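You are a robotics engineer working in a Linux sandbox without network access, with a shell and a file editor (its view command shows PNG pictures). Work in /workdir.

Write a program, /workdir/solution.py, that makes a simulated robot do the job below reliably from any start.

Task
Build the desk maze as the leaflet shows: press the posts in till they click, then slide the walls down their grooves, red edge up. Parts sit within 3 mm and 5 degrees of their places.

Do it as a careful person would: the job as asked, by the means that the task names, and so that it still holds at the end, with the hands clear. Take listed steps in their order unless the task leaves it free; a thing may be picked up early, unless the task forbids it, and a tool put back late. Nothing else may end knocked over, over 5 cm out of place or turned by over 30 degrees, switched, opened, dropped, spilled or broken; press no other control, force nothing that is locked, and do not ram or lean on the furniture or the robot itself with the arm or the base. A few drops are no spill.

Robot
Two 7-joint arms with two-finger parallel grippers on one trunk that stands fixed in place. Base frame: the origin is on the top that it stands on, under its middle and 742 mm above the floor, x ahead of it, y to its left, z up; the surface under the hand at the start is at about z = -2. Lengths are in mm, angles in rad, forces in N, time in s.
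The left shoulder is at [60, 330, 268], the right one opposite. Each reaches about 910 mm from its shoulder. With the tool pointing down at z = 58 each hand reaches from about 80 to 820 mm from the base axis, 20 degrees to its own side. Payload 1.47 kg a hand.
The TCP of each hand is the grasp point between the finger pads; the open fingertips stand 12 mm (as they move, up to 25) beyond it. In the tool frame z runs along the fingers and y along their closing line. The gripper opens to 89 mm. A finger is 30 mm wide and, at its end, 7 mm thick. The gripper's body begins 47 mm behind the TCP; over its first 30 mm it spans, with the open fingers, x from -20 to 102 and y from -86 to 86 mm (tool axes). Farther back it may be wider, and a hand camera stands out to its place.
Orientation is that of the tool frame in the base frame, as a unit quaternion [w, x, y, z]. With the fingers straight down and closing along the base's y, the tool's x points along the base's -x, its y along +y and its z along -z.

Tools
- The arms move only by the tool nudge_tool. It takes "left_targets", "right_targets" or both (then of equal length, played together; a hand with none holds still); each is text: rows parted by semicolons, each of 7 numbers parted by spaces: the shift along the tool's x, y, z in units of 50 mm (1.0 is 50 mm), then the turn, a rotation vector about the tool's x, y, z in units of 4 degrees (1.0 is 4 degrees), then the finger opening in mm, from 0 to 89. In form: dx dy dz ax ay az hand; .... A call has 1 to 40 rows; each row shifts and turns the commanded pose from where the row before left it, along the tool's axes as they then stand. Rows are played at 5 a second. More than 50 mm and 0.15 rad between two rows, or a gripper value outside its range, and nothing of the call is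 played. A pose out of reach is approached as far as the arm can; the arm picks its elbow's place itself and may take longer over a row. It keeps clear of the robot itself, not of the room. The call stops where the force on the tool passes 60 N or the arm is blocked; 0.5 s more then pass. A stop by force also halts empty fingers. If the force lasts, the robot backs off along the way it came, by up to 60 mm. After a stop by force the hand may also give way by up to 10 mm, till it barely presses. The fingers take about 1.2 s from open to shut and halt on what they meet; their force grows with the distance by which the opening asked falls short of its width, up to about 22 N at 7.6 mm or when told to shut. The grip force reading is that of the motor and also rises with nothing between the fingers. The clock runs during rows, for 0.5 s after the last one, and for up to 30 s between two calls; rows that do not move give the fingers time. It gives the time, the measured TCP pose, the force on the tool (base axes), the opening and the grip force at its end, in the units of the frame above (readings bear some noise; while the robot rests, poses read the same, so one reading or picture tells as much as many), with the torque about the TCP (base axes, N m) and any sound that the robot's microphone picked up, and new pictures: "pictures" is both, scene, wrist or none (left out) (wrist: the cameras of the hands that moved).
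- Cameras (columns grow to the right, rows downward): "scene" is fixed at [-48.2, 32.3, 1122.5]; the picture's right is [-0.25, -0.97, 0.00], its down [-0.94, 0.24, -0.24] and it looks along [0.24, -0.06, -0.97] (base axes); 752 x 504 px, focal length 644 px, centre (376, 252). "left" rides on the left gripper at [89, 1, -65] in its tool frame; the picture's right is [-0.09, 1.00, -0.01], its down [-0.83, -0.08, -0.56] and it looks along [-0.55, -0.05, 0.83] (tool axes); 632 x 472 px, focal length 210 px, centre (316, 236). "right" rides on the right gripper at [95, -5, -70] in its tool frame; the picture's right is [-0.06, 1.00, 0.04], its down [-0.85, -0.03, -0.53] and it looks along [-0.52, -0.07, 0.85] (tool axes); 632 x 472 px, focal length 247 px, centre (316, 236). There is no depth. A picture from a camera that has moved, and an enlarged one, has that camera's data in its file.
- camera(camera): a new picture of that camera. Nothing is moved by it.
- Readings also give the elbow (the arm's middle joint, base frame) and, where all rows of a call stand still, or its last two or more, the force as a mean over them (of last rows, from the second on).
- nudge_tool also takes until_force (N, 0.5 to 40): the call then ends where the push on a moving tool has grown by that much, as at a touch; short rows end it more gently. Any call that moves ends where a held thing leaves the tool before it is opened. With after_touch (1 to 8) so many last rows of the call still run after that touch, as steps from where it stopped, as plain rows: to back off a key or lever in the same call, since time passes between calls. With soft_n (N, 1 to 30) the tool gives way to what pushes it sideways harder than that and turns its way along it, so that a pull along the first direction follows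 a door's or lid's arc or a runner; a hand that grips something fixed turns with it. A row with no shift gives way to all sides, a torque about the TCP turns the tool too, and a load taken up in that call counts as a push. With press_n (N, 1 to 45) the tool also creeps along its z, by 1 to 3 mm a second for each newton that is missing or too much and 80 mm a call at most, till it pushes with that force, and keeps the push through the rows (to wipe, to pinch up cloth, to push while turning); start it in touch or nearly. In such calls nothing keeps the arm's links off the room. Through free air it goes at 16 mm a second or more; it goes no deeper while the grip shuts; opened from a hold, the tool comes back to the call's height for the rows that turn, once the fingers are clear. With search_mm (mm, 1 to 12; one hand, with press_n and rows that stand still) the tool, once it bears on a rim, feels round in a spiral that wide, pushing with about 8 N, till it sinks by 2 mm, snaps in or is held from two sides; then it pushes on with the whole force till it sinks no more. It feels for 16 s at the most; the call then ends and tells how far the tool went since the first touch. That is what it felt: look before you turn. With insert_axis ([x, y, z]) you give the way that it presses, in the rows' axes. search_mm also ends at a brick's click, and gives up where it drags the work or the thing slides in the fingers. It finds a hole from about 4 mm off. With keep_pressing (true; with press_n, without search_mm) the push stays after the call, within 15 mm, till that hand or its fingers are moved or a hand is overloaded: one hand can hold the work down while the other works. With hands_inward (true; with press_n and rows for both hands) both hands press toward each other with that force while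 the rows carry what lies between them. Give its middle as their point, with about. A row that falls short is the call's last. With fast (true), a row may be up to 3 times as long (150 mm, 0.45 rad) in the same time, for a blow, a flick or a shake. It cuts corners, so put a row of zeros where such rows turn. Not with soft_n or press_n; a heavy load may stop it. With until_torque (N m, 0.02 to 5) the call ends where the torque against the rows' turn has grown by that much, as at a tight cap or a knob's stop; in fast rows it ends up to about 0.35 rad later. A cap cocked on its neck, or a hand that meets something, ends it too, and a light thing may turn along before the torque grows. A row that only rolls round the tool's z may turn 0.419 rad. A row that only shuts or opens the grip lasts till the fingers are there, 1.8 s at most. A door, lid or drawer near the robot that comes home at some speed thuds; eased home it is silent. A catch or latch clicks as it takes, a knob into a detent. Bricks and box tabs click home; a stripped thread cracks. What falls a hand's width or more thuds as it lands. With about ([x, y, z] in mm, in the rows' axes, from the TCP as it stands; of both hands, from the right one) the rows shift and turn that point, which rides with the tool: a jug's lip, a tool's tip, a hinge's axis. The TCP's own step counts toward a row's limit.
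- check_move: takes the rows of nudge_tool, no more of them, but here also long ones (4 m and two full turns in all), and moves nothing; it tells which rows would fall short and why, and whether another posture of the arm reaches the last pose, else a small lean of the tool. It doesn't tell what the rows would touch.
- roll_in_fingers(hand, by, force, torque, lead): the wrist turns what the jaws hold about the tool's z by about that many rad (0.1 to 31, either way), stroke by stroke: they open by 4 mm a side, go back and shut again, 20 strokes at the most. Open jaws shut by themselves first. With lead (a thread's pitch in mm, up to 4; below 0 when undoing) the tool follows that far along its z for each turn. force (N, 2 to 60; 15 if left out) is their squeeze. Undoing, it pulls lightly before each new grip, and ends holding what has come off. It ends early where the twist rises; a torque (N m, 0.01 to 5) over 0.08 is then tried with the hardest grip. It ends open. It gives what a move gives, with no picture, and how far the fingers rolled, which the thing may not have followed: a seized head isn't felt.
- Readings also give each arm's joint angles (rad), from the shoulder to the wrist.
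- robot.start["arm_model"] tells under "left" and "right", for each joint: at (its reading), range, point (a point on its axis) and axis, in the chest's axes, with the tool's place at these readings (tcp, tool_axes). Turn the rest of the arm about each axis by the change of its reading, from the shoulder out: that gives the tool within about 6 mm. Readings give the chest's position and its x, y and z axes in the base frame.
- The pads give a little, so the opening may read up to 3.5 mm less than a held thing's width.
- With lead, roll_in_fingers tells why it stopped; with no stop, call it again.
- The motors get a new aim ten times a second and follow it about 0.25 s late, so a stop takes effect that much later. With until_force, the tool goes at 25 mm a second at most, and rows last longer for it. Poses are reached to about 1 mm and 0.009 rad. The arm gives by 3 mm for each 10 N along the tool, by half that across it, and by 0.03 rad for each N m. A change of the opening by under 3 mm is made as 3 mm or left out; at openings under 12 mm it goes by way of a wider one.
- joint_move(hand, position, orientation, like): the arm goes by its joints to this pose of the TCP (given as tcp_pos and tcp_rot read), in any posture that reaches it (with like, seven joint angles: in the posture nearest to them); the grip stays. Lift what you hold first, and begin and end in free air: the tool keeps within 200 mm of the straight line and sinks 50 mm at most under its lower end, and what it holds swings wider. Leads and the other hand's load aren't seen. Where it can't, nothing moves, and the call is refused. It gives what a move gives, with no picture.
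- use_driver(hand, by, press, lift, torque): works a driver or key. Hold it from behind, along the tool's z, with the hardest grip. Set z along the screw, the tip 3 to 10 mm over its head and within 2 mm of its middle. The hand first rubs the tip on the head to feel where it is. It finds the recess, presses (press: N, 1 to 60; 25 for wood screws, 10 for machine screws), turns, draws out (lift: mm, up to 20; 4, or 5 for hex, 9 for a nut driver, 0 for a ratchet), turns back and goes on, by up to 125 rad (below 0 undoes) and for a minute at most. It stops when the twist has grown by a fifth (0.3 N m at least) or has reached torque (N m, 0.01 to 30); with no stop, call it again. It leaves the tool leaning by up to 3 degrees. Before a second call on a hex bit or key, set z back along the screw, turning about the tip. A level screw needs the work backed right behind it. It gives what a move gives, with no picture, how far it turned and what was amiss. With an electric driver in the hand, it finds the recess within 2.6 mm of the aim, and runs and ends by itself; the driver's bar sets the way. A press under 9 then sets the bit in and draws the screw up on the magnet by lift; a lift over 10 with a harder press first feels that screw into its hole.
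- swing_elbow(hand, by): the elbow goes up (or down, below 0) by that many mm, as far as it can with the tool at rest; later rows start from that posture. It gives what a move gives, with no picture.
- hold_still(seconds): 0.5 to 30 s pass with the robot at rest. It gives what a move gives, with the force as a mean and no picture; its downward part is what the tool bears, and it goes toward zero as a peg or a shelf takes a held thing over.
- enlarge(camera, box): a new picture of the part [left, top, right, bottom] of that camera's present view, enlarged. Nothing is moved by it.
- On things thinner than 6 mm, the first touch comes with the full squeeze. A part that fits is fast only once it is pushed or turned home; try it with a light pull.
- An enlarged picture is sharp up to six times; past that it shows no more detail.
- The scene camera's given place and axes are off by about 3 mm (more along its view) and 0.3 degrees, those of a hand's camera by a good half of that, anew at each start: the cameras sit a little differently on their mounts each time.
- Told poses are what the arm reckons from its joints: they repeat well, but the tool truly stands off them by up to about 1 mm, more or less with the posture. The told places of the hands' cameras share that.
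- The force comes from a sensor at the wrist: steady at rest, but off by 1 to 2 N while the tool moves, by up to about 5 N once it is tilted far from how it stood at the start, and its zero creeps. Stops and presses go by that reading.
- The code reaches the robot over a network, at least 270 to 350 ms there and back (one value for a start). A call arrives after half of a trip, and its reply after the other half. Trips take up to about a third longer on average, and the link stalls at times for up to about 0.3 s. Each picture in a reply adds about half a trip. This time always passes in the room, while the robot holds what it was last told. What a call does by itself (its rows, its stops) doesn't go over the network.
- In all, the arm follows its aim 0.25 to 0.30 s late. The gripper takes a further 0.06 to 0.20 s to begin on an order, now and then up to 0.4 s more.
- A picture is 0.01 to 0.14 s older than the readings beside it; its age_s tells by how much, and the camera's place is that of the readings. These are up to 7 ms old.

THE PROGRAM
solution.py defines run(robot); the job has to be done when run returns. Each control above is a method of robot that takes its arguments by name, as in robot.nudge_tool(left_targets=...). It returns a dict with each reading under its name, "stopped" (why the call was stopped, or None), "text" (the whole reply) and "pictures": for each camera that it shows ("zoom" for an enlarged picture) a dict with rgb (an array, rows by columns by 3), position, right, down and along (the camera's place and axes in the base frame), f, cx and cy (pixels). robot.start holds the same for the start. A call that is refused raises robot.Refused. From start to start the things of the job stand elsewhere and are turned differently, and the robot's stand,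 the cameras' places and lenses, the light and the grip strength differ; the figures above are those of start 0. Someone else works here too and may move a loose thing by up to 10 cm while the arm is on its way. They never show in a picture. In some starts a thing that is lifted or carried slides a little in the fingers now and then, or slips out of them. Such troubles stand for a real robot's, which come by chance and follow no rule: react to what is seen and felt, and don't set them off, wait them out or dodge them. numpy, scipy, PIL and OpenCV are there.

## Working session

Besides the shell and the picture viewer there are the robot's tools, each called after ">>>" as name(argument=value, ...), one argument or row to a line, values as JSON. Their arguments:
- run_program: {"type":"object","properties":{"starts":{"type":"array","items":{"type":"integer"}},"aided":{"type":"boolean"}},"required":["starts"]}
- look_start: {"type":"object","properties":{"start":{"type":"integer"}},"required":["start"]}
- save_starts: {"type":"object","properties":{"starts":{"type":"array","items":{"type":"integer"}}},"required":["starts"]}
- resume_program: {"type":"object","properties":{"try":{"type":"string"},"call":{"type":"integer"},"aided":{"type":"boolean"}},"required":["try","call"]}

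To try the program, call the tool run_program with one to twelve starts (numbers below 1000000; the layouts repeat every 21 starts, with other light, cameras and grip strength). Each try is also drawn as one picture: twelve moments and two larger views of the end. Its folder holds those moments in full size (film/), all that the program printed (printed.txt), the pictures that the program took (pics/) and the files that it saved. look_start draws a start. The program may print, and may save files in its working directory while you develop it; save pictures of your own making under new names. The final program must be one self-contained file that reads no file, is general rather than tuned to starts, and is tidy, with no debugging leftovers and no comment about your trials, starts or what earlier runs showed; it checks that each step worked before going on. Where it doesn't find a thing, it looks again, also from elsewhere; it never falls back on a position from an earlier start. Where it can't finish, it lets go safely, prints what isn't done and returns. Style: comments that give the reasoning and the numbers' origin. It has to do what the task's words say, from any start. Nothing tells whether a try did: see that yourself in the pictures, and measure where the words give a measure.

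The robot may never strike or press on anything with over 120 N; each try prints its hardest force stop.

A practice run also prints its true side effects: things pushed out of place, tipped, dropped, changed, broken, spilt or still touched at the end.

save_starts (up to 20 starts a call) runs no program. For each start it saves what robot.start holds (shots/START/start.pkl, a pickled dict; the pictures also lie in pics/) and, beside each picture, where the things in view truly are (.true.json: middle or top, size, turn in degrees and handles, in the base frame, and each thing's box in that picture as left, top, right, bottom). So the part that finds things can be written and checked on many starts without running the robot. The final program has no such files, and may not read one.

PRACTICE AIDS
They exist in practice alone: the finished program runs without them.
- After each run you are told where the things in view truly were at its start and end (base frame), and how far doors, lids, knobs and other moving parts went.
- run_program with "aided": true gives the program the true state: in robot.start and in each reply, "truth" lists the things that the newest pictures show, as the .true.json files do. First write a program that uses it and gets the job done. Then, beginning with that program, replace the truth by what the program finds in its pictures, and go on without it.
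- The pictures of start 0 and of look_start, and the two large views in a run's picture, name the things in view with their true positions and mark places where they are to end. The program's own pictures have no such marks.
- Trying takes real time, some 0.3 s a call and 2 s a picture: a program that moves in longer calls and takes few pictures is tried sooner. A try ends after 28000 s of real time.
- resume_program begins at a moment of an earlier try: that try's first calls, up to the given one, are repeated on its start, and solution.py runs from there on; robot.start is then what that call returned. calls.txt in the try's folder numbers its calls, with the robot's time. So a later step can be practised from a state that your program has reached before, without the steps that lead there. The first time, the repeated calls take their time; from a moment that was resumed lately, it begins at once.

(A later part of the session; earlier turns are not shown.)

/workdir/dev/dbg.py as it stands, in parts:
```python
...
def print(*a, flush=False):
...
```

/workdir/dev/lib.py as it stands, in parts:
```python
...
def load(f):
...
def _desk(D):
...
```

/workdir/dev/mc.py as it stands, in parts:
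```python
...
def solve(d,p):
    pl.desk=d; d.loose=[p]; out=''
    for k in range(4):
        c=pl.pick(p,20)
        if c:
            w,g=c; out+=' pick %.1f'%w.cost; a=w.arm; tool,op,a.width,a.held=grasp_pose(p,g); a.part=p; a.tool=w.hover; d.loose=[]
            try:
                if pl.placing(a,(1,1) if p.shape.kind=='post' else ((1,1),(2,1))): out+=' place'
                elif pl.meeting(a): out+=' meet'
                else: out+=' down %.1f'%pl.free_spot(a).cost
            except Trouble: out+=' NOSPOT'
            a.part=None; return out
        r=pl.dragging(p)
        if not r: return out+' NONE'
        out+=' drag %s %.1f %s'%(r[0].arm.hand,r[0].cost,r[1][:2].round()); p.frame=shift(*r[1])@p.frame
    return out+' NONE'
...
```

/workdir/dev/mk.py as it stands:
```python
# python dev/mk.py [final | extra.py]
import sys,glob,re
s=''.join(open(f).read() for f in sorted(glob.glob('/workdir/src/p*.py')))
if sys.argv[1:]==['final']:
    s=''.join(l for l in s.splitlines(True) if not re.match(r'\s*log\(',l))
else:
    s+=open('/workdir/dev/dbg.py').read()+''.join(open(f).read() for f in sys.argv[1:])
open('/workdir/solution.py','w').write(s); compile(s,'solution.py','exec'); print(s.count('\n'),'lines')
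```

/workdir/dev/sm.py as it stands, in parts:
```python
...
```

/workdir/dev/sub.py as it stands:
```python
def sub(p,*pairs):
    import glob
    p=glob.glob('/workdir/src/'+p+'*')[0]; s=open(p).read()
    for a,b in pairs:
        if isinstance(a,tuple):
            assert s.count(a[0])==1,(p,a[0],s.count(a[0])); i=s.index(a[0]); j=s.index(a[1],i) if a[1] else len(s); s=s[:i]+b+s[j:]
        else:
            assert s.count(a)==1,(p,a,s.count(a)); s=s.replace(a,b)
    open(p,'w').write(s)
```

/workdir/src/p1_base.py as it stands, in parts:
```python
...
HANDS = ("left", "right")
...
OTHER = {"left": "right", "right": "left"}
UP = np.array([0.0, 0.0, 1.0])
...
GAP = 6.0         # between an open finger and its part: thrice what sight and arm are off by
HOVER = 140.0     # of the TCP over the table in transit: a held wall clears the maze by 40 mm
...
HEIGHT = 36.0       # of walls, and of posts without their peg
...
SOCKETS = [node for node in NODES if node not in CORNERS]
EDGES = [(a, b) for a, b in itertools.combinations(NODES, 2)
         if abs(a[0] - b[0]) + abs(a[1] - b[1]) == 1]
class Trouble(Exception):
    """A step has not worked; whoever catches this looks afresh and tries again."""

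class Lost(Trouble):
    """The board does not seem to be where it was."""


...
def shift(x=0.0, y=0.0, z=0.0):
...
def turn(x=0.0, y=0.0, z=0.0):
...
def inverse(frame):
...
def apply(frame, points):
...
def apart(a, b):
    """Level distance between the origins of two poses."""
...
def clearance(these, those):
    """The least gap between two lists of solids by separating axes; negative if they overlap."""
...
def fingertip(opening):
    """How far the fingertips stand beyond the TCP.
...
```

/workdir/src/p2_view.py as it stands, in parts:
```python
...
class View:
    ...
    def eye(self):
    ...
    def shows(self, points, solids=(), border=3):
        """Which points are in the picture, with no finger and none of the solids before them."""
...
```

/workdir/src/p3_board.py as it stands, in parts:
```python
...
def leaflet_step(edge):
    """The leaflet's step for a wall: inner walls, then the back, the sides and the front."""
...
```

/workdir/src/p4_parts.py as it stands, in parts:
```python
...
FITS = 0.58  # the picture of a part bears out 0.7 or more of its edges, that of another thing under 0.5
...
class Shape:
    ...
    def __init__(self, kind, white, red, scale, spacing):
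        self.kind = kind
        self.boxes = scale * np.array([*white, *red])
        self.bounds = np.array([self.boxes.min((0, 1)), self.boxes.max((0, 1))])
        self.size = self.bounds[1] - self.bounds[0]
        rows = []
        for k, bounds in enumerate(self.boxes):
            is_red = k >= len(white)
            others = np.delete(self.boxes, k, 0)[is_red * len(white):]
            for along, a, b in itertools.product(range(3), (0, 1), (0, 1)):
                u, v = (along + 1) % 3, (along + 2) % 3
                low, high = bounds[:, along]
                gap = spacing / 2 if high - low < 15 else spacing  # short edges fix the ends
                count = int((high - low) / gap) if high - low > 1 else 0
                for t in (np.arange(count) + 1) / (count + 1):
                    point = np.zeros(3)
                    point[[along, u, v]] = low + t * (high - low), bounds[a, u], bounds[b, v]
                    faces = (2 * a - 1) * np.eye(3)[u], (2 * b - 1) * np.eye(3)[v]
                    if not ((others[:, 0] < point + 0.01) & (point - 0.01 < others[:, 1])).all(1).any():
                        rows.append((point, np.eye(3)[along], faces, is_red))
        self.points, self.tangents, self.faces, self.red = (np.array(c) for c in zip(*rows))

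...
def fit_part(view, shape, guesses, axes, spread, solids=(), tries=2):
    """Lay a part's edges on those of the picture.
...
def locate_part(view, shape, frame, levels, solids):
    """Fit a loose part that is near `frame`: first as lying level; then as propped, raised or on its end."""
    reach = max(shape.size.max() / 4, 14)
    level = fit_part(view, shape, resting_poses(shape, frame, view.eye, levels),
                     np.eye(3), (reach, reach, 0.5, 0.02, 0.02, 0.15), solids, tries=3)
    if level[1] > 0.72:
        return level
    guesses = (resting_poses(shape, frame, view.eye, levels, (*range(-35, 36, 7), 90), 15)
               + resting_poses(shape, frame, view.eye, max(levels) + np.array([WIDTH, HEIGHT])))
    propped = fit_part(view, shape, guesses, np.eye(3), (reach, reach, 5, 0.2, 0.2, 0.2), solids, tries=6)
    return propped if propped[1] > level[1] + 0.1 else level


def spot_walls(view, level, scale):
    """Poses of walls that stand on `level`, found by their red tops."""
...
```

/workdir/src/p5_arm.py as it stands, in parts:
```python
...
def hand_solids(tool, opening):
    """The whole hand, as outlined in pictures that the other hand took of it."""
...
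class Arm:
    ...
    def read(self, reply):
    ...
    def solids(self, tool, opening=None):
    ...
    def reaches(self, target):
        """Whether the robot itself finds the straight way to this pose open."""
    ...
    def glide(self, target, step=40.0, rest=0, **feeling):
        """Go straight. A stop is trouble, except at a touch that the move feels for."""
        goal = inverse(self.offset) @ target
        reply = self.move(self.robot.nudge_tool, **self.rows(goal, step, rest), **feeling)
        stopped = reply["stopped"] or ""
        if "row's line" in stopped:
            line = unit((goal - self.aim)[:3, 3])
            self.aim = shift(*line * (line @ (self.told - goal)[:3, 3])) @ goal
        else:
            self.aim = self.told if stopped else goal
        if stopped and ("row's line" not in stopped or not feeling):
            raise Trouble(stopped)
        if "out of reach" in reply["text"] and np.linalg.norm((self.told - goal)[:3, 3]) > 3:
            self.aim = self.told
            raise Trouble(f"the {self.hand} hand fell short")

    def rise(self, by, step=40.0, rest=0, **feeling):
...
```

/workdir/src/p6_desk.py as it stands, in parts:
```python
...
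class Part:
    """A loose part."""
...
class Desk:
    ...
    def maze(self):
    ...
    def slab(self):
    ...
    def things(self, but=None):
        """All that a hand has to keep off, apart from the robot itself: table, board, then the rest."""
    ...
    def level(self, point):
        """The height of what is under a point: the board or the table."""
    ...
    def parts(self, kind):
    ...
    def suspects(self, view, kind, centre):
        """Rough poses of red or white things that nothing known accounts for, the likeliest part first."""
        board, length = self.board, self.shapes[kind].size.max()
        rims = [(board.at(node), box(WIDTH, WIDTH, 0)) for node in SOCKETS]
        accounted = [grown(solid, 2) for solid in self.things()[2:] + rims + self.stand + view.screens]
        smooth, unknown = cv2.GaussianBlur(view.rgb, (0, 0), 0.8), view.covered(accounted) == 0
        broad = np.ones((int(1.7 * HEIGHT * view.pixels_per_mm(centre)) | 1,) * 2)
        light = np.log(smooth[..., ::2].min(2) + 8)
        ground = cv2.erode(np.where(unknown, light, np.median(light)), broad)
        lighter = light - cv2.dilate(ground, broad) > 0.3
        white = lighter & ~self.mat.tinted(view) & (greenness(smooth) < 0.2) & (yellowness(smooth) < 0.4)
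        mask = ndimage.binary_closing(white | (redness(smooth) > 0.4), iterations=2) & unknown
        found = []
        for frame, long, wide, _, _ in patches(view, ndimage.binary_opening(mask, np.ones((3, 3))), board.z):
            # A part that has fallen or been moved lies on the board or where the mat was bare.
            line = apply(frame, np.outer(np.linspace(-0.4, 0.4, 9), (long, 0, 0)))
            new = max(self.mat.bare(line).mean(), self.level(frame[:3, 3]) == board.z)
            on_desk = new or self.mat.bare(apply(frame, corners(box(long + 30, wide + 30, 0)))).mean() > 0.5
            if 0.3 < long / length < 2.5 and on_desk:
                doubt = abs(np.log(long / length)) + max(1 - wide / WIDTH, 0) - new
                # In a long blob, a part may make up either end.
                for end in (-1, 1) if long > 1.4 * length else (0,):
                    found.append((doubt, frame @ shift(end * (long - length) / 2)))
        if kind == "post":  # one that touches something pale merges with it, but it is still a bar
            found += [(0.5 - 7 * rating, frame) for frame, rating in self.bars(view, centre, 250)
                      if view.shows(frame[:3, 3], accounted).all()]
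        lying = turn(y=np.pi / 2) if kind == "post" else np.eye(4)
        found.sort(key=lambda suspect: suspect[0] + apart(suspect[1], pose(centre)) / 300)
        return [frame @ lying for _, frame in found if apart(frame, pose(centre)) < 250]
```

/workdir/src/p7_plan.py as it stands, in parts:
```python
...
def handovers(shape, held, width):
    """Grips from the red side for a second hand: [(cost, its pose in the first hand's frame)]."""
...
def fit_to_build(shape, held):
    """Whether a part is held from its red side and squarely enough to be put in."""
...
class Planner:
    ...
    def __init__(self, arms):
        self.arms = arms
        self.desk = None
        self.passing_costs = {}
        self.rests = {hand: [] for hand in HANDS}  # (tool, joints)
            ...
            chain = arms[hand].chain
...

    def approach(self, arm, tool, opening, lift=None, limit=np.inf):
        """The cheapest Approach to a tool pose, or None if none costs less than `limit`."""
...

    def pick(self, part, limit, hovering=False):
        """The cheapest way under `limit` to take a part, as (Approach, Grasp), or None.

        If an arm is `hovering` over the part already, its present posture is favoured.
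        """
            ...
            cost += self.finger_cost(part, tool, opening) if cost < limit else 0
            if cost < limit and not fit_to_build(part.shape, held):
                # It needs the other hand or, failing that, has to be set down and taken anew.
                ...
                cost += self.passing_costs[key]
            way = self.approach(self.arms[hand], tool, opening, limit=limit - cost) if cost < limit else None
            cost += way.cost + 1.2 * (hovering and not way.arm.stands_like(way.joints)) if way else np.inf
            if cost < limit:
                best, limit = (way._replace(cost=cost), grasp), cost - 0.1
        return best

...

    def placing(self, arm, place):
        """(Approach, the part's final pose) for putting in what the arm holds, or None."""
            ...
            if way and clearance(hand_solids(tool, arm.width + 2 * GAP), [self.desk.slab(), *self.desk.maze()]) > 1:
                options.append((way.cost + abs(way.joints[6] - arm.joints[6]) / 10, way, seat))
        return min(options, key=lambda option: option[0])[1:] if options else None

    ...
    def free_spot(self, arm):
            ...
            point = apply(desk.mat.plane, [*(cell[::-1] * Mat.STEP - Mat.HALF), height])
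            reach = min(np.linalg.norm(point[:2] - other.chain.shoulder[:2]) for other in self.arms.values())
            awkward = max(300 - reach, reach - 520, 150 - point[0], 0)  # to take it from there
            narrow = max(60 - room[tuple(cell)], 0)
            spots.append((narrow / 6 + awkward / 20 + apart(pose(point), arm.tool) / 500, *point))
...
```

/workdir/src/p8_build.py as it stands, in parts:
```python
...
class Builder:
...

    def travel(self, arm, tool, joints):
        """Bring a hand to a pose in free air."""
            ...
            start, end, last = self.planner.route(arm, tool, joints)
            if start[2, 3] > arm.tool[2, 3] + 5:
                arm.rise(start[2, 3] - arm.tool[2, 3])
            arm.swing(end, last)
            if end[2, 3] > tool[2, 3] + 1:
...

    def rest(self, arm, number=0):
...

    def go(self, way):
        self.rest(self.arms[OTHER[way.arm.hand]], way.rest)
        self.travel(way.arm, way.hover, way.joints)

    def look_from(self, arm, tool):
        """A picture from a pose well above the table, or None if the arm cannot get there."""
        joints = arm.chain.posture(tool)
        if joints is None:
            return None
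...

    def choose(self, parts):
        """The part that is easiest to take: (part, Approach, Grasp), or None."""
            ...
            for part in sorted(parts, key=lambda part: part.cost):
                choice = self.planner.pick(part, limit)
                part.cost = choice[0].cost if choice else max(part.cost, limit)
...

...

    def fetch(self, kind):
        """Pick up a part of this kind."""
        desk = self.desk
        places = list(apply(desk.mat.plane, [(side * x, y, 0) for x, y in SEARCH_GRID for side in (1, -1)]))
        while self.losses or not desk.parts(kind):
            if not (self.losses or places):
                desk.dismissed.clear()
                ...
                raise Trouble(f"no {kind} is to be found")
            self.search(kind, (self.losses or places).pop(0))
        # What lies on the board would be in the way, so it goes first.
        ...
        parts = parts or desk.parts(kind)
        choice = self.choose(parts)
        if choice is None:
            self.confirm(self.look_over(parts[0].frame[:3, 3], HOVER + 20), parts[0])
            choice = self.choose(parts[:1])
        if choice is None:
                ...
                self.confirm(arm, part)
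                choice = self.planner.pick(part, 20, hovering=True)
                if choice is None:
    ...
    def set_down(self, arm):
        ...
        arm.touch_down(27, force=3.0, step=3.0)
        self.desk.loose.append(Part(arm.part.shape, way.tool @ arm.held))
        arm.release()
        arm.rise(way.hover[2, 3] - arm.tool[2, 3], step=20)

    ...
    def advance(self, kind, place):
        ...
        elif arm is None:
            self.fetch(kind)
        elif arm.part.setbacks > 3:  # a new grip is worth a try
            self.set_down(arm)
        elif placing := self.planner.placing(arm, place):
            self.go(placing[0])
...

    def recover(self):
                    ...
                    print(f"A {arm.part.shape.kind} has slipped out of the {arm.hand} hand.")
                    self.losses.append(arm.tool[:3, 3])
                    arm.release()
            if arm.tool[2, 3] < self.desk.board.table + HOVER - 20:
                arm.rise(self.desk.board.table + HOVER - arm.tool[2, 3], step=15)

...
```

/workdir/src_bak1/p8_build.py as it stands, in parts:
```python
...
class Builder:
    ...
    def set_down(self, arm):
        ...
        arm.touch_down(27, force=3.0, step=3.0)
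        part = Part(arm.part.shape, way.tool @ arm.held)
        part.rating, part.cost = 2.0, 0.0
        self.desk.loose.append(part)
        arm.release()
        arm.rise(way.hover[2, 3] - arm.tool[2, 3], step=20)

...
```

```bash
cd /workdir/dev; cat > ed.py <<'E'
from sub import sub
sub('p1',("""class Lost(Trouble):""","""class Blocked(Trouble):
    \"\"\"A hand has fallen short, at the end of its reach or of the room that the robot leaves it.\"\"\"


class Lost(Trouble):"""))
sub('p5',("""raise Trouble(f"the {self.hand} hand fell short")""","""raise Blocked(f"the {self.hand} hand fell short")"""))
sub('p4',("self.kind = kind\n","self.kind, self.scale = kind, scale\n"),
("""        return level
    guesses = (""","""        return level
    # A wall's whole red top leaves no doubt of it, even with its sides lost in the shade.
    tops = [top for z in levels for top in spot_walls(view, z, shape.scale) if apart(top, frame) < HEIGHT]
    if tops and shape.kind == "wall":
        top, share = fit_part(view, shape, tops, np.eye(3), (3, 3, 0.5, 0.02, 0.02, 0.05), solids)
        if share > max(0.45, level[1] - 0.05):
            return top, max(share, FITS)
    guesses = ("""))
sub('p6',("""                      if view.shows(frame[:3, 3], accounted).all()]
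""","""                      if view.shows(frame[:3, 3], accounted).all()]
        else:  # of one that stands on the dark board, only the top may show
            found += [(-2, frame) for frame in spot_walls(view, board.z, board.scale)
                      if self.level(frame[:3, 3]) == board.z and view.shows(apply(frame, HEIGHT / 2 * UP), accounted)]
"""))
sub('p7',("self.passing_costs = {}","self.onward_costs = {}"),
("""    def pick(self, part, limit, hovering=False):
        \"\"\"The cheapest way under `limit` to take a part, as (Approach, Grasp), or None.
""","""    def onward_cost(self, hand, shape, held, width, place):
        \"\"\"Of getting a part so held to its place: directly, by the other hand, or set down and taken anew.\"\"\"
        key = hand, place, *np.round(held[:3] * (10, 10, 10, 1)).flat
        if key not in self.onward_costs:
            grips = [(0, hand, held)] if fit_to_build(shape, held) else [
                (extra, OTHER[hand], inverse(taker) @ held) for extra, taker in handovers(shape, held, width)[:1]]
            self.onward_costs[key] = min((extra for extra, last, grip in grips
                                          if self.placing(self.arms[last], shape, grip, place)), default=4)
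        return self.onward_costs[key]

    def pick(self, part, place, limit, hovering=False):
        \"\"\"The cheapest way under `limit` to take a part for a place, as (Approach, Grasp), or None.
"""),
(("""            if cost < limit and not fit_to_build(part.shape, held):""","""            way = self.approach(self.arms[hand], tool, opening, limit=limit - cost)"""),""),
("""if way else np.inf
""","""if way else np.inf
            cost += self.onward_cost(hand, part.shape, held, width, place) if cost < limit else 0
"""),
(("    def placing(self, arm, place):","                options.append((way.cost + abs(way.joints[6]"),'''    def placing(self, arm, shape, held, place):
        """(Approach, the part's final pose) for putting in a part so held, or None."""
        turns, opening, options = 4 if shape.kind == "post" else 2, shape.size[1] + 2 * GAP, []
        for k in range(turns if fit_to_build(shape, held) else 0):
            seat = self.desk.seat(shape.kind, place) @ turn(z=k * 2 * np.pi / turns)
            tool = seat @ inverse(held)
            way = self.approach(arm, tool, opening)
            if way and clearance(hand_solids(tool, opening), [self.desk.slab(), *self.desk.maze()]) > 1:
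'''),
("""            reach = min(np.linalg.norm(point[:2] - other.chain.shoulder[:2]) for other in self.arms.values())
            awkward = max(300 - reach, reach - 520, 150 - point[0], 0)  # to take it from there
""","""            near, far = sorted(np.linalg.norm(point[:2] - other.chain.shoulder[:2]) for other in self.arms.values())
            awkward = max(300 - near, far - 700, 150 - point[0], 0)  # for either hand to take it from there
"""))
sub('p8',("def choose(self, parts):","def choose(self, parts, place):"),
("self.planner.pick(part, limit)","self.planner.pick(part, place, limit)"),
("""    def fetch(self, kind):
        \"\"\"Pick up a part of this kind.\"\"\"""","""    def fetch(self, kind, place):
        \"\"\"Pick up a part of this kind for this place.\"\"\""""),
("        places = list(apply(desk.mat.plane","        grid = list(apply(desk.mat.plane"),
("if not (self.losses or places):","if not (self.losses or grid):"),("(self.losses or places).pop(0)","(self.losses or grid).pop(0)"),
("self.choose(parts)\n","self.choose(parts, place)\n"),("self.choose(parts[:1])","self.choose(parts[:1], place)"),
("self.planner.pick(part, 20, hovering","self.planner.pick(part, place, 20, hovering"),
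("self.fetch(kind)\n","self.fetch(kind, place)\n"),
("self.planner.placing(arm, place):","self.planner.placing(arm, arm.part.shape, arm.held, place):"),
("""            if start[2, 3] > arm.tool[2, 3] + 5:
                arm.rise(start[2, 3] - arm.tool[2, 3])
""","""            if start[2, 3] > arm.tool[2, 3] + 5:
                self.lift(arm, start[2, 3])
"""),
("""    def travel(self, arm, tool, joints):""","""    def lift(self, arm, height, step=40.0):
        \"\"\"Raise a hand. If some part of the robot is over it, step aside so that the next try finds room.\"\"\"
        try:
            arm.rise(height - arm.tool[2, 3], step)
        except Blocked:
            for reach, heading in itertools.product((40, 80), np.arange(8) * np.pi / 4):
                way = apply(turn(z=heading), (reach, 0, height - arm.tool[2, 3]))
                stages = [shift(*k * way) @ arm.tool for k in (0.25, 0.5, 0.75, 1)]
                if clearance(sum(map(arm.solids, stages), []), self.desk.things()) > 0 and arm.reaches(stages[-1]):
                    arm.glide(stages[-1], step)
                    break
            raise

    def travel(self, arm, tool, joints):"""),
("""    def go(self, way):
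        self.rest(self.arms[OTHER[way.arm.hand]], way.rest)
        self.travel(way.arm, way.hover, way.joints)
""","""    def go(self, way):
        arm, other = way.arm, self.arms[OTHER[way.arm.hand]]
        rising = [solid for up in (0, 80, 160) for solid in arm.solids(shift(z=up) @ arm.tool)]
        if clearance(rising, self.planner.resting[other.hand][way.rest]) < 15 and apart(arm.tool, way.hover) > 40:
            self.rest(arm)  # or the other hand would hem it in
        self.rest(other, way.rest)
        self.travel(arm, way.hover, way.joints)
"""),
("""                arm.rise(self.desk.board.table + HOVER - arm.tool[2, 3], step=15)""","""                self.lift(arm, self.desk.board.table + HOVER, step=15)"""),
("""                    self.losses.append(arm.tool[:3, 3])
""","""                    self.losses += [arm.tool[:3, 3]] * 2  # worth a look from two sides
"""),
("""        self.desk.loose.append(Part(arm.part.shape, way.tool @ arm.held))
""","""        part = Part(arm.part.shape, way.tool @ arm.held)
        part.failures[arm.hand] = arm.part.failures[arm.hand] + 0.4  # in time, the other hand gets its turn
        self.desk.loose.append(part)
"""))
E
python ed.py; python mk.py final; python chk.py | tail -1; sed -i "s/pl.pick(p,20)/pl.pick(p,PL,20)/; s/pl.placing(a,(1,1) if p.shape.kind=='post' else ((1,1),(2,1)))/pl.placing(a,p.shape,a.held,PL)/; s/d.loose=\[p\]; out=''/d.loose=[p]; out=''; pl.onward_costs={}; PL=(1,1) if p.shape.kind=='post' else ((1,1),(2,1))/" mc.py
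cat > t25.py <<'E'
__name__='x'
exec(open('mc.py').read())
d=pl.desk=_desk(pickle.load(open('../runs/032_start115/state1145.pkl','rb')))
for p in d.parts('wall'):
    t=time.time(); c=pl.pick(p,((3,0),(3,1)),20); print(p.frame[:2,3],c[0].arm.hand,round(c[0].cost,1),np.round(c[1],2),round(time.time()-t,1))
for n in ('d065','d066','d067','d068'):
    v,sh,fr,what,(g,_,lv,sol)=load('../runs/032_start115/%s.pkl'%n); f,s=locate_part(v,sh,g,lv,sol); print(f[:3,3],f[2,:3],s)
v,sh,fr,what,(D,)=load('../runs/032_start115/d064.pkl'); d=_desk(D); print([f[:3,3] for f in d.suspects(v,'wall',fr[:3,3])])
# can every place be reached by some hand with a plain grip, in all desks
for r in sorted(glob.glob('../runs/028*')+glob.glob('../runs/03[12]*')):
    d=pl.desk=_desk(pickle.load(open(sorted(glob.glob(r+'/state*'))[0],'rb'))); o=[]
    for kind,P in (('post',SOCKETS),('wall',[e for e in EDGES if leaflet_step(e)>3])):
        sh=d.shapes[kind]; held=inverse(shift(z=sh.bounds[1,2]-16)@turn(y=np.pi)@shift(z=-fingertip(12)))
        for q in P:
            ok=[h for h in HANDS if pl.placing(pl.arms[h],sh,held,q)]
            if len(ok)<2: o.append((q,ok))
    if o: print(r[-3:],o)
E
python t25.py
```

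```text
2083 lines
long lines []
[203.55 275.2 ] left 3.0 [ 0.    1.   -0.26  0.   20.    6.  ] 4.8
[108.78 183.07] left 3.4 [0.   0.   0.   0.21 0.   6.  ] 5.8
[ 191.55 -507.37] right 1.2 [ 0.    0.    0.14  0.   10.    6.  ] 0.3
[ 237.72 -305.06] right 1.4 [ 0.    0.   -0.26  0.    0.    6.  ] 0.7
[  40.23 -126.67] right 2.2 [ 0.    0.   -0.26  0.    0.    6.  ] 1.5
[276.68  79.1   28.31] [-0.  0.  1.] 0.6161810278351872
[276.62  79.1   28.3 ] [-0.  0.  1.] 0.58
[377.73  91.61  10.31] [-0.21  0.98 -0.01] 0.5244233410535248
[327.75 -10.97  28.27] [-0.  0. -1.] 0.12645839300290934
[array([276.17,  79.04,  28.27]), array([281.49, 108.7 ,   9.58]), array([290.63,  64.84,   9.58]), array([376.97, 104.4 ,   9.58]), array([353.56, -27.51,   9.58])]
124 [(((0, 0), (0, 1)), ['right'])]
115 [(((3, 0), (3, 1)), ['left'])]
118 [(((2, 0), (3, 0)), ['left'])]
120 [(((0, 0), (1, 0)), ['right']), (((1, 0), (2, 0)), ['right']), (((0, 1), (0, 2)), ['left'])]
```

```bash
cd /workdir/dev && python mk.py && python chk.py; wc -l ../solution.py ../src/*.py
```

```text
2191 lines
unused globals ['_restore']
unknown attrs ['HALF', 'Refused', 'STEP', '_replace', 'arm', 'askew', 'camera', 'check_move', 'endwise', 'enlarge', 'format_exc', 'gap', 'hover', 'joint_move', 'lean', 'loads', 'nudge_tool', 'start', 'x']
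unused defs ['__getattr__', '__init__', '_restore', 'truth']
long lines [2137, 2139, 2148, 2151, 2155, 2174, 2175, 2177, 2179, 2190]
  2191 ../solution.py
   188 ../src/p1_base.py
   119 ../src/p2_view.py
   204 ../src/p3_board.py
   249 ../src/p4_parts.py
   248 ../src/p5_arm.py
   145 ../src/p6_desk.py
   322 ../src/p7_plan.py
   641 ../src/p8_build.py
  4307 total
```

>>> run_program(
  starts=[136,141,139,145,144,127,128,129],
)

```text
start 136: the program ran to its end; ended at 1549 s after 795 calls; force stops 0; side effects: none; picture: runs/033_start136/film.png
truly, at the start (base frame, mm): short wall middle [108.0, 182.0, 11.0], turned -177.0 degrees; short wall middle [41.0, -127.0, 11.0], turned -7.0 degrees; short wall middle [204.0, 275.0, 11.0], turned 38.0 degrees; short wall middle [423.0, -421.0, 11.0], turned -138.0 degrees; short wall middle [382.0, 434.0, 11.0], turned -92.0 degrees; short wall middle [237.0, -305.0, 11.0], turned -50.0 degrees; short wall middle [345.0, 246.0, 11.0], turned -151.0 degrees; short wall middle [427.0, 145.0, 11.0], turned 151.0 degrees; short wall middle [353.0, -326.0, 11.0], turned 121.0 degrees; short wall middle [527.0, 240.0, 11.0], turned 157.0 degrees; grooved post middle [285.0, 436.0, -1.0], turned 106.0 degrees; grooved post middle [546.0, 312.0, -1.0], turned -4.0 degrees; grooved post middle [485.0, 424.0, -1.0], turned 67.0 degrees; grooved post middle [530.0, 184.0, -1.0], turned -158.0 degrees; grooved post middle [256.0, -230.0, -1.0], turned 152.0 degrees; grooved post middle [20.0, -227.0, -1.0], turned 123.0 degrees
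truly, at the end (base frame, mm): short wall middle [189.0, -125.0, 28.0], turned 80.0 degrees; short wall middle [225.0, 72.0, 28.0], turned -100.0 degrees; short wall middle [207.0, -26.0, 28.0], turned -100.0 degrees; short wall middle [386.0, -160.0, 28.0], turned -100.0 degrees; short wall middle [421.0, 36.0, 28.0], turned -100.0 degrees; short wall middle [327.0, -201.0, 28.0], turned -10.0 degrees; short wall middle [345.0, -103.0, 28.0], turned 170.0 degrees; short wall middle [381.0, 94.0, 28.0], turned -10.0 degrees; short wall middle [282.0, 111.0, 28.0], turned 170.0 degrees; short wall middle [265.0, 13.0, 28.0], turned 170.0 degrees; short wall middle [229.0, -183.0, 28.0], turned 170.0 degrees; short wall middle [403.0, -63.0, 28.0], turned 80.0 degrees; grooved post middle [216.0, 22.0, 24.0], turned 170.0 degrees; grooved post middle [332.0, 102.0, 24.0], turned 170.0 degrees; grooved post middle [198.0, -76.0, 24.0], turned 170.0 degrees; grooved post middle [314.0, 4.0, 24.0], turned 170.0 degrees
A post has slipped out of the left hand.
A post has slipped out of the left hand.
The maze is built.

start 141: the program ran to its end; ended at 1610 s after 810 calls; force stops 0; side effects: none; picture: runs/033_start141/film.png
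truly, at the start (base frame, mm): short wall middle [391.0, 656.0, 9.0], turned 11.0 degrees; short wall middle [460.0, -111.0, 9.0], turned 124.0 degrees; short wall middle [73.0, 234.0, 9.0], turned 35.0 degrees; short wall middle [459.0, -219.0, 9.0], turned -124.0 degrees; short wall middle [561.0, 494.0, 9.0], turned 98.0 degrees; short wall middle [64.0, -106.0, 9.0], turned -49.0 degrees; short wall middle [120.0, 182.0, 9.0], turned -84.0 degrees; short wall middle [379.0, 454.0, 9.0], turned 89.0 degrees; short wall middle [120.0, -6.0, 9.0], turned -152.0 degrees; short wall middle [257.0, -279.0, 9.0], turned 28.0 degrees; grooved post middle [486.0, 340.0, -2.0], turned -43.0 degrees; grooved post middle [517.0, 574.0, -2.0], turned -7.0 degrees; grooved post middle [446.0, 441.0, -2.0], turned -132.0 degrees; grooved post middle [193.0, 493.0, -2.0], turned 46.0 degrees; grooved post middle [370.0, -24.0, -2.0], turned -56.0 degrees; grooved post middle [354.0, -214.0, 0.0], turned -55.0 degrees
truly, at the end (base frame, mm): short wall middle [294.0, 332.0, 25.0], turned 178.0 degrees; short wall middle [426.0, 99.0, 25.0], turned 88.0 degrees; short wall middle [242.0, 104.0, 25.0], turned -92.0 degrees; short wall middle [428.0, 191.0, 25.0], turned -91.0 degrees; short wall middle [287.0, 58.0, 25.0], turned -2.0 degrees; short wall middle [378.0, 55.0, 25.0], turned -2.0 degrees; short wall middle [245.0, 196.0, 25.0], turned -92.0 degrees; short wall middle [386.0, 329.0, 25.0], turned -2.0 degrees; short wall middle [381.0, 146.0, 25.0], turned -2.0 degrees; short wall middle [247.0, 288.0, 25.0], turned 89.0 degrees; short wall middle [292.0, 240.0, 25.0], turned -2.0 degrees; short wall middle [431.0, 282.0, 25.0], turned -92.0 degrees; grooved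 post middle [429.0, 236.0, 21.0], turned 178.0 degrees; grooved post middle [335.0, 148.0, 21.0], turned 178.0 degrees; grooved post middle [340.0, 331.0, 21.0], turned 178.0 degrees; grooved post middle [332.0, 56.0, 21.0], turned 178.0 degrees
solution.py:1984: RuntimeWarning: Mean of empty slice.
  log("sits", len(rows), (redness(view.rgb[rows, columns]) > 0.35).mean())
  ret = ret.dtype.type(ret / rcount)
The maze is built.

start 139: the program ran to its end; ended at 1345 s after 723 calls; force stops 0; side effects: none; picture: runs/033_start139/film.png
truly, at the start (base frame, mm): short wall middle [121.0, -46.0, 11.0], turned 2.0 degrees; short wall middle [205.0, -348.0, 11.0], turned -100.0 degrees; short wall middle [166.0, 93.0, 11.0], turned -75.0 degrees; short wall middle [298.0, -352.0, 11.0], turned 176.0 degrees; short wall middle [79.0, 228.0, 11.0], turned -140.0 degrees; short wall middle [322.0, -405.0, 11.0], turned -157.0 degrees; short wall middle [484.0, -6.0, 11.0], turned 80.0 degrees; short wall middle [366.0, 152.0, 11.0], turned 151.0 degrees; short wall middle [132.0, -148.0, 11.0], turned 86.0 degrees; short wall middle [536.0, 122.0, 11.0], turned -2.0 degrees; short wall middle [451.0, -489.0, 11.0], turned -4.0 degrees; grooved post middle [327.0, 118.0, -2.0], turned 24.0 degrees; grooved post middle [442.0, 103.0, -2.0], turned -52.0 degrees; grooved post middle [339.0, 338.0, -2.0], turned 44.0 degrees; grooved post middle [280.0, 239.0, -2.0], turned -136.0 degrees; grooved post middle [164.0, -553.0, -2.0], turned 150.0 degrees
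truly, at the end (base frame, mm): short wall middle [255.0, -257.0, 28.0], turned -5.0 degrees; short wall middle [208.0, -201.0, 28.0], turned -95.0 degrees; short wall middle [367.0, -164.0, 28.0], turned -5.0 degrees; short wall middle [274.0, -52.0, 28.0], turned 175.0 degrees; short wall middle [219.0, -98.0, 28.0], turned -95.0 degrees; short wall middle [433.0, -14.0, 28.0], turned -95.0 degrees; short wall middle [386.0, 42.0, 28.0], turned 175.0 degrees; short wall middle [227.0, 4.0, 28.0], turned 85.0 degrees; short wall middle [423.0, -117.0, 28.0], turned 85.0 degrees; short wall middle [283.0, 51.0, 28.0], turned -5.0 degrees; short wall middle [358.0, -267.0, 28.0], turned -5.0 degrees; short wall middle [414.0, -220.0, 28.0], turned 85.0 degrees; grooved post middle [335.0, 46.0, 24.0], turned 175.0 degrees; grooved post middle [306.0, -262.0, 24.0], turned 84.0 degrees; grooved post middle [213.0, -150.0, 24.0], turned 175.0 degrees; grooved post middle [418.0, -169.0, 24.0], turned 85.0 degrees
The maze is built.

start 145: the program crashed; ended at 91 s after 40 calls; force stops 0; side effects: none; picture: runs/033_start145/film.png
truly, at the start (base frame, mm): short wall middle [227.0, 292.0, 12.0], turned -162.0 degrees; short wall middle [463.0, -182.0, 12.0], turned 123.0 degrees; short wall middle [102.0, 150.0, 12.0], turned -23.0 degrees; short wall middle [333.0, -178.0, 12.0], turned 137.0 degrees; short wall middle [446.0, 296.0, 12.0], turned -79.0 degrees; short wall middle [117.0, -55.0, 12.0], turned 112.0 degrees; short wall middle [113.0, 462.0, 12.0], turned -180.0 degrees; short wall middle [379.0, -441.0, 12.0], turned 34.0 degrees; short wall middle [308.0, 313.0, 12.0], turned -113.0 degrees; short wall middle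 [227.0, -250.0, 12.0], turned 77.0 degrees; short wall middle [479.0, 393.0, 12.0], turned 84.0 degrees; short wall middle [515.0, -397.0, 12.0], turned -29.0 degrees; grooved post middle [214.0, 361.0, -1.0], turned -178.0 degrees; grooved post middle [373.0, 468.0, 2.0], turned 89.0 degrees; grooved post middle [387.0, 375.0, -1.0], turned 4.0 degrees; grooved post middle [401.0, 276.0, -1.0], turned 21.0 degrees
truly, at the end (base frame, mm): short wall middle [227.0, 292.0, 12.0], turned -162.0 degrees; short wall middle [463.0, -182.0, 12.0], turned 123.0 degrees; short wall middle [102.0, 150.0, 12.0], turned -23.0 degrees; short wall middle [333.0, -178.0, 12.0], turned 137.0 degrees; short wall middle [446.0, 296.0, 12.0], turned -79.0 degrees; short wall middle [117.0, -55.0, 12.0], turned 112.0 degrees; short wall middle [113.0, 462.0, 12.0], turned -180.0 degrees; short wall middle [308.0, 313.0, 12.0], turned -113.0 degrees; short wall middle [227.0, -250.0, 12.0], turned 77.0 degrees; short wall middle [479.0, 393.0, 12.0], turned 84.0 degrees; short wall middle [515.0, -397.0, 12.0], turned -29.0 degrees; grooved post middle [214.0, 361.0, -1.0], turned -178.0 degrees; grooved post middle [373.0, 468.0, 2.0], turned 89.0 degrees; grooved post middle [387.0, 375.0, -1.0], turned 4.0 degrees; grooved post middle [401.0, 276.0, -1.0], turned 21.0 degrees; grooved post middle [158.0, -45.0, -1.0], turned 144.0 degrees
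Traceback (most recent call last):
  File "solution.py", line 2168, in run
    try: _run(R())
         ~~~~^^^^^
  File "solution.py", line 2109, in run
    builder.build()
    ~~~~~~~~~~~~~^^
  File "solution.py", line 2079, in build
    self.survey()
    ~~~~~~~~~~~^^
  File "solution.py", line 1574, in survey
    self.desk = self.planner.desk = Desk(board, [arm.chain.shoulder for arm in self.arms.values()], views)
                                    ~~~~^^^^^^^^^^^^^^^^^^^^^^^^^^^^^^^^^^^^^^^^^^^^^^^^^^^^^^^^^^^^^^^^^^
  File "solution.py", line 1033, in __init__
    self.shapes = {"post": post_shape(board.scale), "wall": wall_shape(board.scale)}
                           ~~~~~~~~~~^^^^^^^^^^^^^
  File "solution.py", line 568, in post_shape
    return Shape("post", ribs + core, caps + [box(CORE, CORE, (top - CAP, top))], scale, 1.2)
  File "solution.py", line 544, in __init__
    self.points, self.tangents, self.faces, self.red = (np.array(c) for c in zip(*rows))
    ^^^^^^^^^^^^^^^^^^^^^^^^^^^^^^^^^^^^^^^^^^^^^^^^
ValueError: not enough values to unpack (expected 4, got 0)

start 144: the program ran to its end; ended at 3022 s after 1051 calls; force stops 3, the hardest at 81 N; side effects: club stock was pushed out of place; dm board was pushed out of place; club stock was pushed out of place; picture: runs/033_start144/film.png
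truly, at the start (base frame, mm): short wall middle [133.0, 176.0, 12.0], turned 91.0 degrees; short wall middle [471.0, 517.0, 12.0], turned 82.0 degrees; short wall middle [576.0, -258.0, 12.0], turned 65.0 degrees; short wall middle [236.0, 329.0, 12.0], turned 131.0 degrees; short wall middle [93.0, -169.0, 12.0], turned -105.0 degrees; short wall middle [355.0, 310.0, 12.0], turned -106.0 degrees; short wall middle [177.0, -398.0, 12.0], turned 8.0 degrees; short wall middle [422.0, 308.0, 12.0], turned -108.0 degrees; short wall middle [271.0, -240.0, 12.0], turned 23.0 degrees; short wall middle [587.0, 382.0, 12.0], turned -68.0 degrees; short wall middle [586.0, -356.0, 12.0], turned -111.0 degrees; grooved post middle [587.0, 261.0, 1.0], turned 81.0 degrees; grooved post middle [522.0, 109.0, -1.0], turned -42.0 degrees; grooved post middle [222.0, 230.0, -1.0], turned 44.0 degrees; grooved post middle [503.0, 420.0, -1.0], turned -73.0 degrees; grooved post middle [153.0, -23.0, -1.0], turned 117.0 degrees
truly, at the end (base frame, mm): short wall middle [133.0, 176.0, 12.0], turned 91.0 degrees; short wall middle [413.0, -522.0, 12.0], turned -4.0 degrees; short wall middle [471.0, 517.0, 12.0], turned 82.0 degrees; short wall middle [586.0, -395.0, -1.0], turned 7.0 degrees; short wall middle [236.0, 329.0, 12.0], turned 131.0 degrees; short wall middle [93.0, -169.0, 12.0], turned -105.0 degrees; short wall middle [355.0, 310.0, 12.0], turned -106.0 degrees; short wall middle [133.0, -392.0, 12.0], turned 31.0 degrees; short wall middle [422.0, 308.0, 12.0], turned -108.0 degrees; short wall middle [173.0, -294.0, -1.0], turned -23.0 degrees; short wall middle [587.0, 382.0, 12.0], turned -68.0 degrees; short wall middle [601.0, -437.0, 12.0], turned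 -145.0 degrees; grooved post middle [663.0, -261.0, 15.0], turned 90.0 degrees; grooved post middle [275.0, -454.0, 41.0], turned 168.0 degrees; grooved post middle [296.0, -358.0, 39.0], turned 167.0 degrees; grooved post middle [338.0, -166.0, 34.0], turned 168.0 degrees
A post has slipped out of the left hand.
A post has slipped out of the left hand.
time cap

start 127: the program ran to its end; ended at 1245 s after 706 calls; force stops 0; side effects: none; picture: runs/033_start127/film.png
truly, at the start (base frame, mm): short wall middle [123.0, 42.0, 12.0], turned -128.0 degrees; short wall middle [215.0, -253.0, 12.0], turned -108.0 degrees; short wall middle [210.0, 258.0, 12.0], turned 1.0 degrees; short wall middle [165.0, -66.0, 12.0], turned -94.0 degrees; short wall middle [223.0, 499.0, 12.0], turned -54.0 degrees; short wall middle [417.0, -490.0, 12.0], turned 136.0 degrees; short wall middle [583.0, 263.0, 12.0], turned -5.0 degrees; short wall middle [416.0, -282.0, 12.0], turned -100.0 degrees; short wall middle [413.0, 269.0, 12.0], turned -151.0 degrees; short wall middle [499.0, -298.0, 12.0], turned -167.0 degrees; short wall middle [183.0, 194.0, 12.0], turned -157.0 degrees; short wall middle [107.0, -234.0, 12.0], turned 0.0 degrees; grooved post middle [376.0, 183.0, 1.0], turned -177.0 degrees; grooved post middle [539.0, 400.0, 1.0], turned 161.0 degrees; grooved post middle [357.0, 438.0, 1.0], turned 93.0 degrees; grooved post middle [330.0, 307.0, 1.0], turned -90.0 degrees
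truly, at the end (base frame, mm): short wall middle [384.0, -150.0, 28.0], turned 173.0 degrees; short wall middle [417.0, 131.0, 28.0], turned -7.0 degrees; short wall middle [290.0, -139.0, 28.0], turned -7.0 degrees; short wall middle [395.0, -56.0, 28.0], turned 173.0 degrees; short wall middle [312.0, 48.0, 28.0], turned 173.0 degrees; short wall middle [437.0, -109.0, 28.0], turned -97.0 degrees; short wall middle [323.0, 141.0, 28.0], turned -7.0 degrees; short wall middle [448.0, -15.0, 28.0], turned -97.0 degrees; short wall middle [458.0, 79.0, 28.0], turned -97.0 degrees; short wall middle [272.0, 100.0, 28.0], turned -97.0 degrees; short wall middle [261.0, 6.0, 28.0], turned -97.0 degrees; short wall middle [250.0, -87.0, 28.0], turned 83.0 degrees; grooved post middle [337.0, -144.0, 24.0], turned 173.0 degrees; grooved post middle [359.0, 42.0, 24.0], turned 174.0 degrees; grooved post middle [370.0, 136.0, 24.0], turned 173.0 degrees; grooved post middle [266.0, 53.0, 24.0], turned 173.0 degrees
The maze is built.

start 128: the program ran to its end; ended at 1476 s after 748 calls; force stops 0; side effects: none; picture: runs/033_start128/film.png
truly, at the start (base frame, mm): short wall middle [429.0, 532.0, 12.0], turned 76.0 degrees; short wall middle [158.0, 103.0, 12.0], turned -100.0 degrees; short wall middle [134.0, 253.0, 12.0], turned -91.0 degrees; short wall middle [187.0, -38.0, 12.0], turned 57.0 degrees; short wall middle [333.0, 326.0, 12.0], turned -31.0 degrees; short wall middle [341.0, -209.0, 12.0], turned 45.0 degrees; short wall middle [434.0, 340.0, 12.0], turned 103.0 degrees; short wall middle [396.0, -423.0, 12.0], turned 22.0 degrees; short wall middle [180.0, 449.0, 12.0], turned -53.0 degrees; short wall middle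 [84.0, -119.0, 12.0], turned -6.0 degrees; short wall middle [522.0, 384.0, 12.0], turned 82.0 degrees; short wall middle [418.0, -197.0, 12.0], turned -99.0 degrees; grooved post middle [217.0, 278.0, 0.0], turned -135.0 degrees; grooved post middle [385.0, 369.0, 0.0], turned -111.0 degrees; grooved post middle [124.0, 120.0, 0.0], turned 80.0 degrees; grooved post middle [498.0, 298.0, 0.0], turned -103.0 degrees
truly, at the end (base frame, mm): short wall middle [403.0, 204.0, 28.0], turned 179.0 degrees; short wall middle [305.0, 109.0, 28.0], turned -1.0 degrees; short wall middle [255.0, -37.0, 28.0], turned 89.0 degrees; short wall middle [451.0, 58.0, 28.0], turned 89.0 degrees; short wall middle [401.0, 10.0, 28.0], turned -1.0 degrees; short wall middle [452.0, 155.0, 28.0], turned 89.0 degrees; short wall middle [307.0, 207.0, 28.0], turned -1.0 degrees; short wall middle [449.0, -39.0, 28.0], turned 89.0 degrees; short wall middle [256.0, 61.0, 28.0], turned -90.0 degrees; short wall middle [257.0, 158.0, 28.0], turned 89.0 degrees; short wall middle [400.0, -87.0, 28.0], turned -1.0 degrees; short wall middle [302.0, -85.0, 28.0], turned -1.0 degrees; grooved post middle [352.0, 11.0, 24.0], turned 179.0 degrees; grooved post middle [255.0, 12.0, 24.0], turned 179.0 degrees; grooved post middle [354.0, 108.0, 24.0], turned 179.0 degrees; grooved post middle [256.0, 110.0, 24.0], turned 179.0 degrees
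solution.py:1984: RuntimeWarning: Mean of empty slice.
  log("sits", len(rows), (redness(view.rgb[rows, columns]) > 0.35).mean())
  ret = ret.dtype.type(ret / rcount)
The maze is built.

start 129: the program ran to its end; ended at 1276 s after 676 calls; force stops 0; side effects: none; picture: runs/033_start129/film.png
truly, at the start (base frame, mm): short wall middle [230.0, 395.0, 12.0], turned 28.0 degrees; short wall middle [160.0, -80.0, 12.0], turned 156.0 degrees; short wall middle [201.0, 238.0, 12.0], turned -118.0 degrees; short wall middle [177.0, 36.0, 12.0], turned -105.0 degrees; short wall middle [596.0, 299.0, 12.0], turned 128.0 degrees; short wall middle [306.0, -180.0, 12.0], turned 93.0 degrees; short wall middle [281.0, 463.0, 12.0], turned 139.0 degrees; short wall middle [181.0, -219.0, 12.0], turned 114.0 degrees; short wall middle [462.0, 251.0, 12.0], turned -108.0 degrees; short wall middle [359.0, -422.0, 12.0], turned 173.0 degrees; short wall middle [279.0, 248.0, 12.0], turned 60.0 degrees; short wall middle [561.0, -236.0, 12.0], turned 31.0 degrees; grooved post middle [632.0, 461.0, 1.0], turned 104.0 degrees; grooved post middle [536.0, 368.0, 1.0], turned -109.0 degrees; grooved post middle [463.0, 484.0, 1.0], turned -62.0 degrees; grooved post middle [397.0, 287.0, 1.0], turned -165.0 degrees
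truly, at the end (base frame, mm): short wall middle [392.0, -101.0, 27.0], turned -7.0 degrees; short wall middle [403.0, -13.0, 27.0], turned 173.0 degrees; short wall middle [265.0, -40.0, 27.0], turned -97.0 degrees; short wall middle [443.0, -63.0, 27.0], turned -98.0 degrees; short wall middle [427.0, 164.0, 27.0], turned -8.0 degrees; short wall middle [465.0, 114.0, 27.0], turned 82.0 degrees; short wall middle [328.0, 87.0, 27.0], turned -7.0 degrees; short wall middle [278.0, 49.0, 27.0], turned -97.0 degrees; short wall middle [304.0, -90.0, 27.0], turned 173.0 degrees; short wall middle [454.0, 25.0, 27.0], turned -97.0 degrees; short wall middle [339.0, 175.0, 27.0], turned 173.0 degrees; short wall middle [289.0, 137.0, 27.0], turned 83.0 degrees; grooved post middle [448.0, -19.0, 23.0], turned 173.0 degrees; grooved post middle [348.0, -95.0, 23.0], turned 172.0 degrees; grooved post middle [360.0, -7.0, 23.0], turned 172.0 degrees; grooved post middle [283.0, 93.0, 23.0], turned 172.0 degrees
The maze is built.
```

```bash
cd /workdir/dev && cat ../runs/033_start145/printed.txt | cut -c1-200 | head -60; python sm.py 033
```

```text
Traceback (most recent call last):
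  File "solution.py", line 2168, in run
    try: _run(R())
         ~~~~^^^^^
  File "solution.py", line 2109, in run
    builder.build()
    ~~~~~~~~~~~~~^^
  File "solution.py", line 2079, in build
    self.survey()
    ~~~~~~~~~~~^^
  File "solution.py", line 1574, in survey
    self.desk = self.planner.desk = Desk(board, [arm.chain.shoulder for arm in self.arms.values()], views)
                                    ~~~~^^^^^^^^^^^^^^^^^^^^^^^^^^^^^^^^^^^^^^^^^^^^^^^^^^^^^^^^^^^^^^^^^^
  File "solution.py", line 1033, in __init__
    self.shapes = {"post": post_shape(board.scale), "wall": wall_shape(board.scale)}
                           ~~~~~~~~~~^^^^^^^^^^^^^
  File "solution.py", line 568, in post_shape
    return Shape("post", ribs + core, caps + [box(CORE, CORE, (top - CAP, top))], scale, 1.2)
  File "solution.py", line 544, in __init__
    self.points, self.tangents, self.faces, self.red = (np.array(c) for c in zip(*rows))
    ^^^^^^^^^^^^^^^^^^^^^^^^^^^^^^^^^^^^^^^^^^^^^^^^
ValueError: not enough values to unpack (expected 4, got 0)
033_start127 built 20 at 1235.4 
033_start128 built 20 at 1458.9 
    the post has turned in the fingers  485
    the wall has turned in the fingers  1403
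033_start129 built 20 at 1266.7 
033_start136 built 20 at 1532.4 
    stopped (left hand): the held thing left the tool  457 843
    A post has slipped out of the left hand.  459 845
033_start139 built 20 at 1333.4 
    the fingers have missed the post  462
    there is no post where one was seen  473 494
    the wall does not go down  1180
033_start141 built 20 at 1592.7 
    the fingers came down on something x6 778 804 831 861
033_start144 built 7 at 713.4 
    there is no room to grasp a post  868 893
    there is no post where one was seen x24 936 1102 1168 1259
    the place (2, 2) of the board is not to be seen  1014 1034 1051 1075
    stopped (left hand): the force on the tool passed its limit at 7  1488 1491
    stopped (left hand): the force on the tool passed its limit at 8  1494
    A post has slipped out of the left hand.  1495 1741
    no grasp on a post stands up to a second look  1667
    stopped (left hand): the held thing left the tool  1739
    time cap  3021
033_start145 built 0 at 0 CRASH
```

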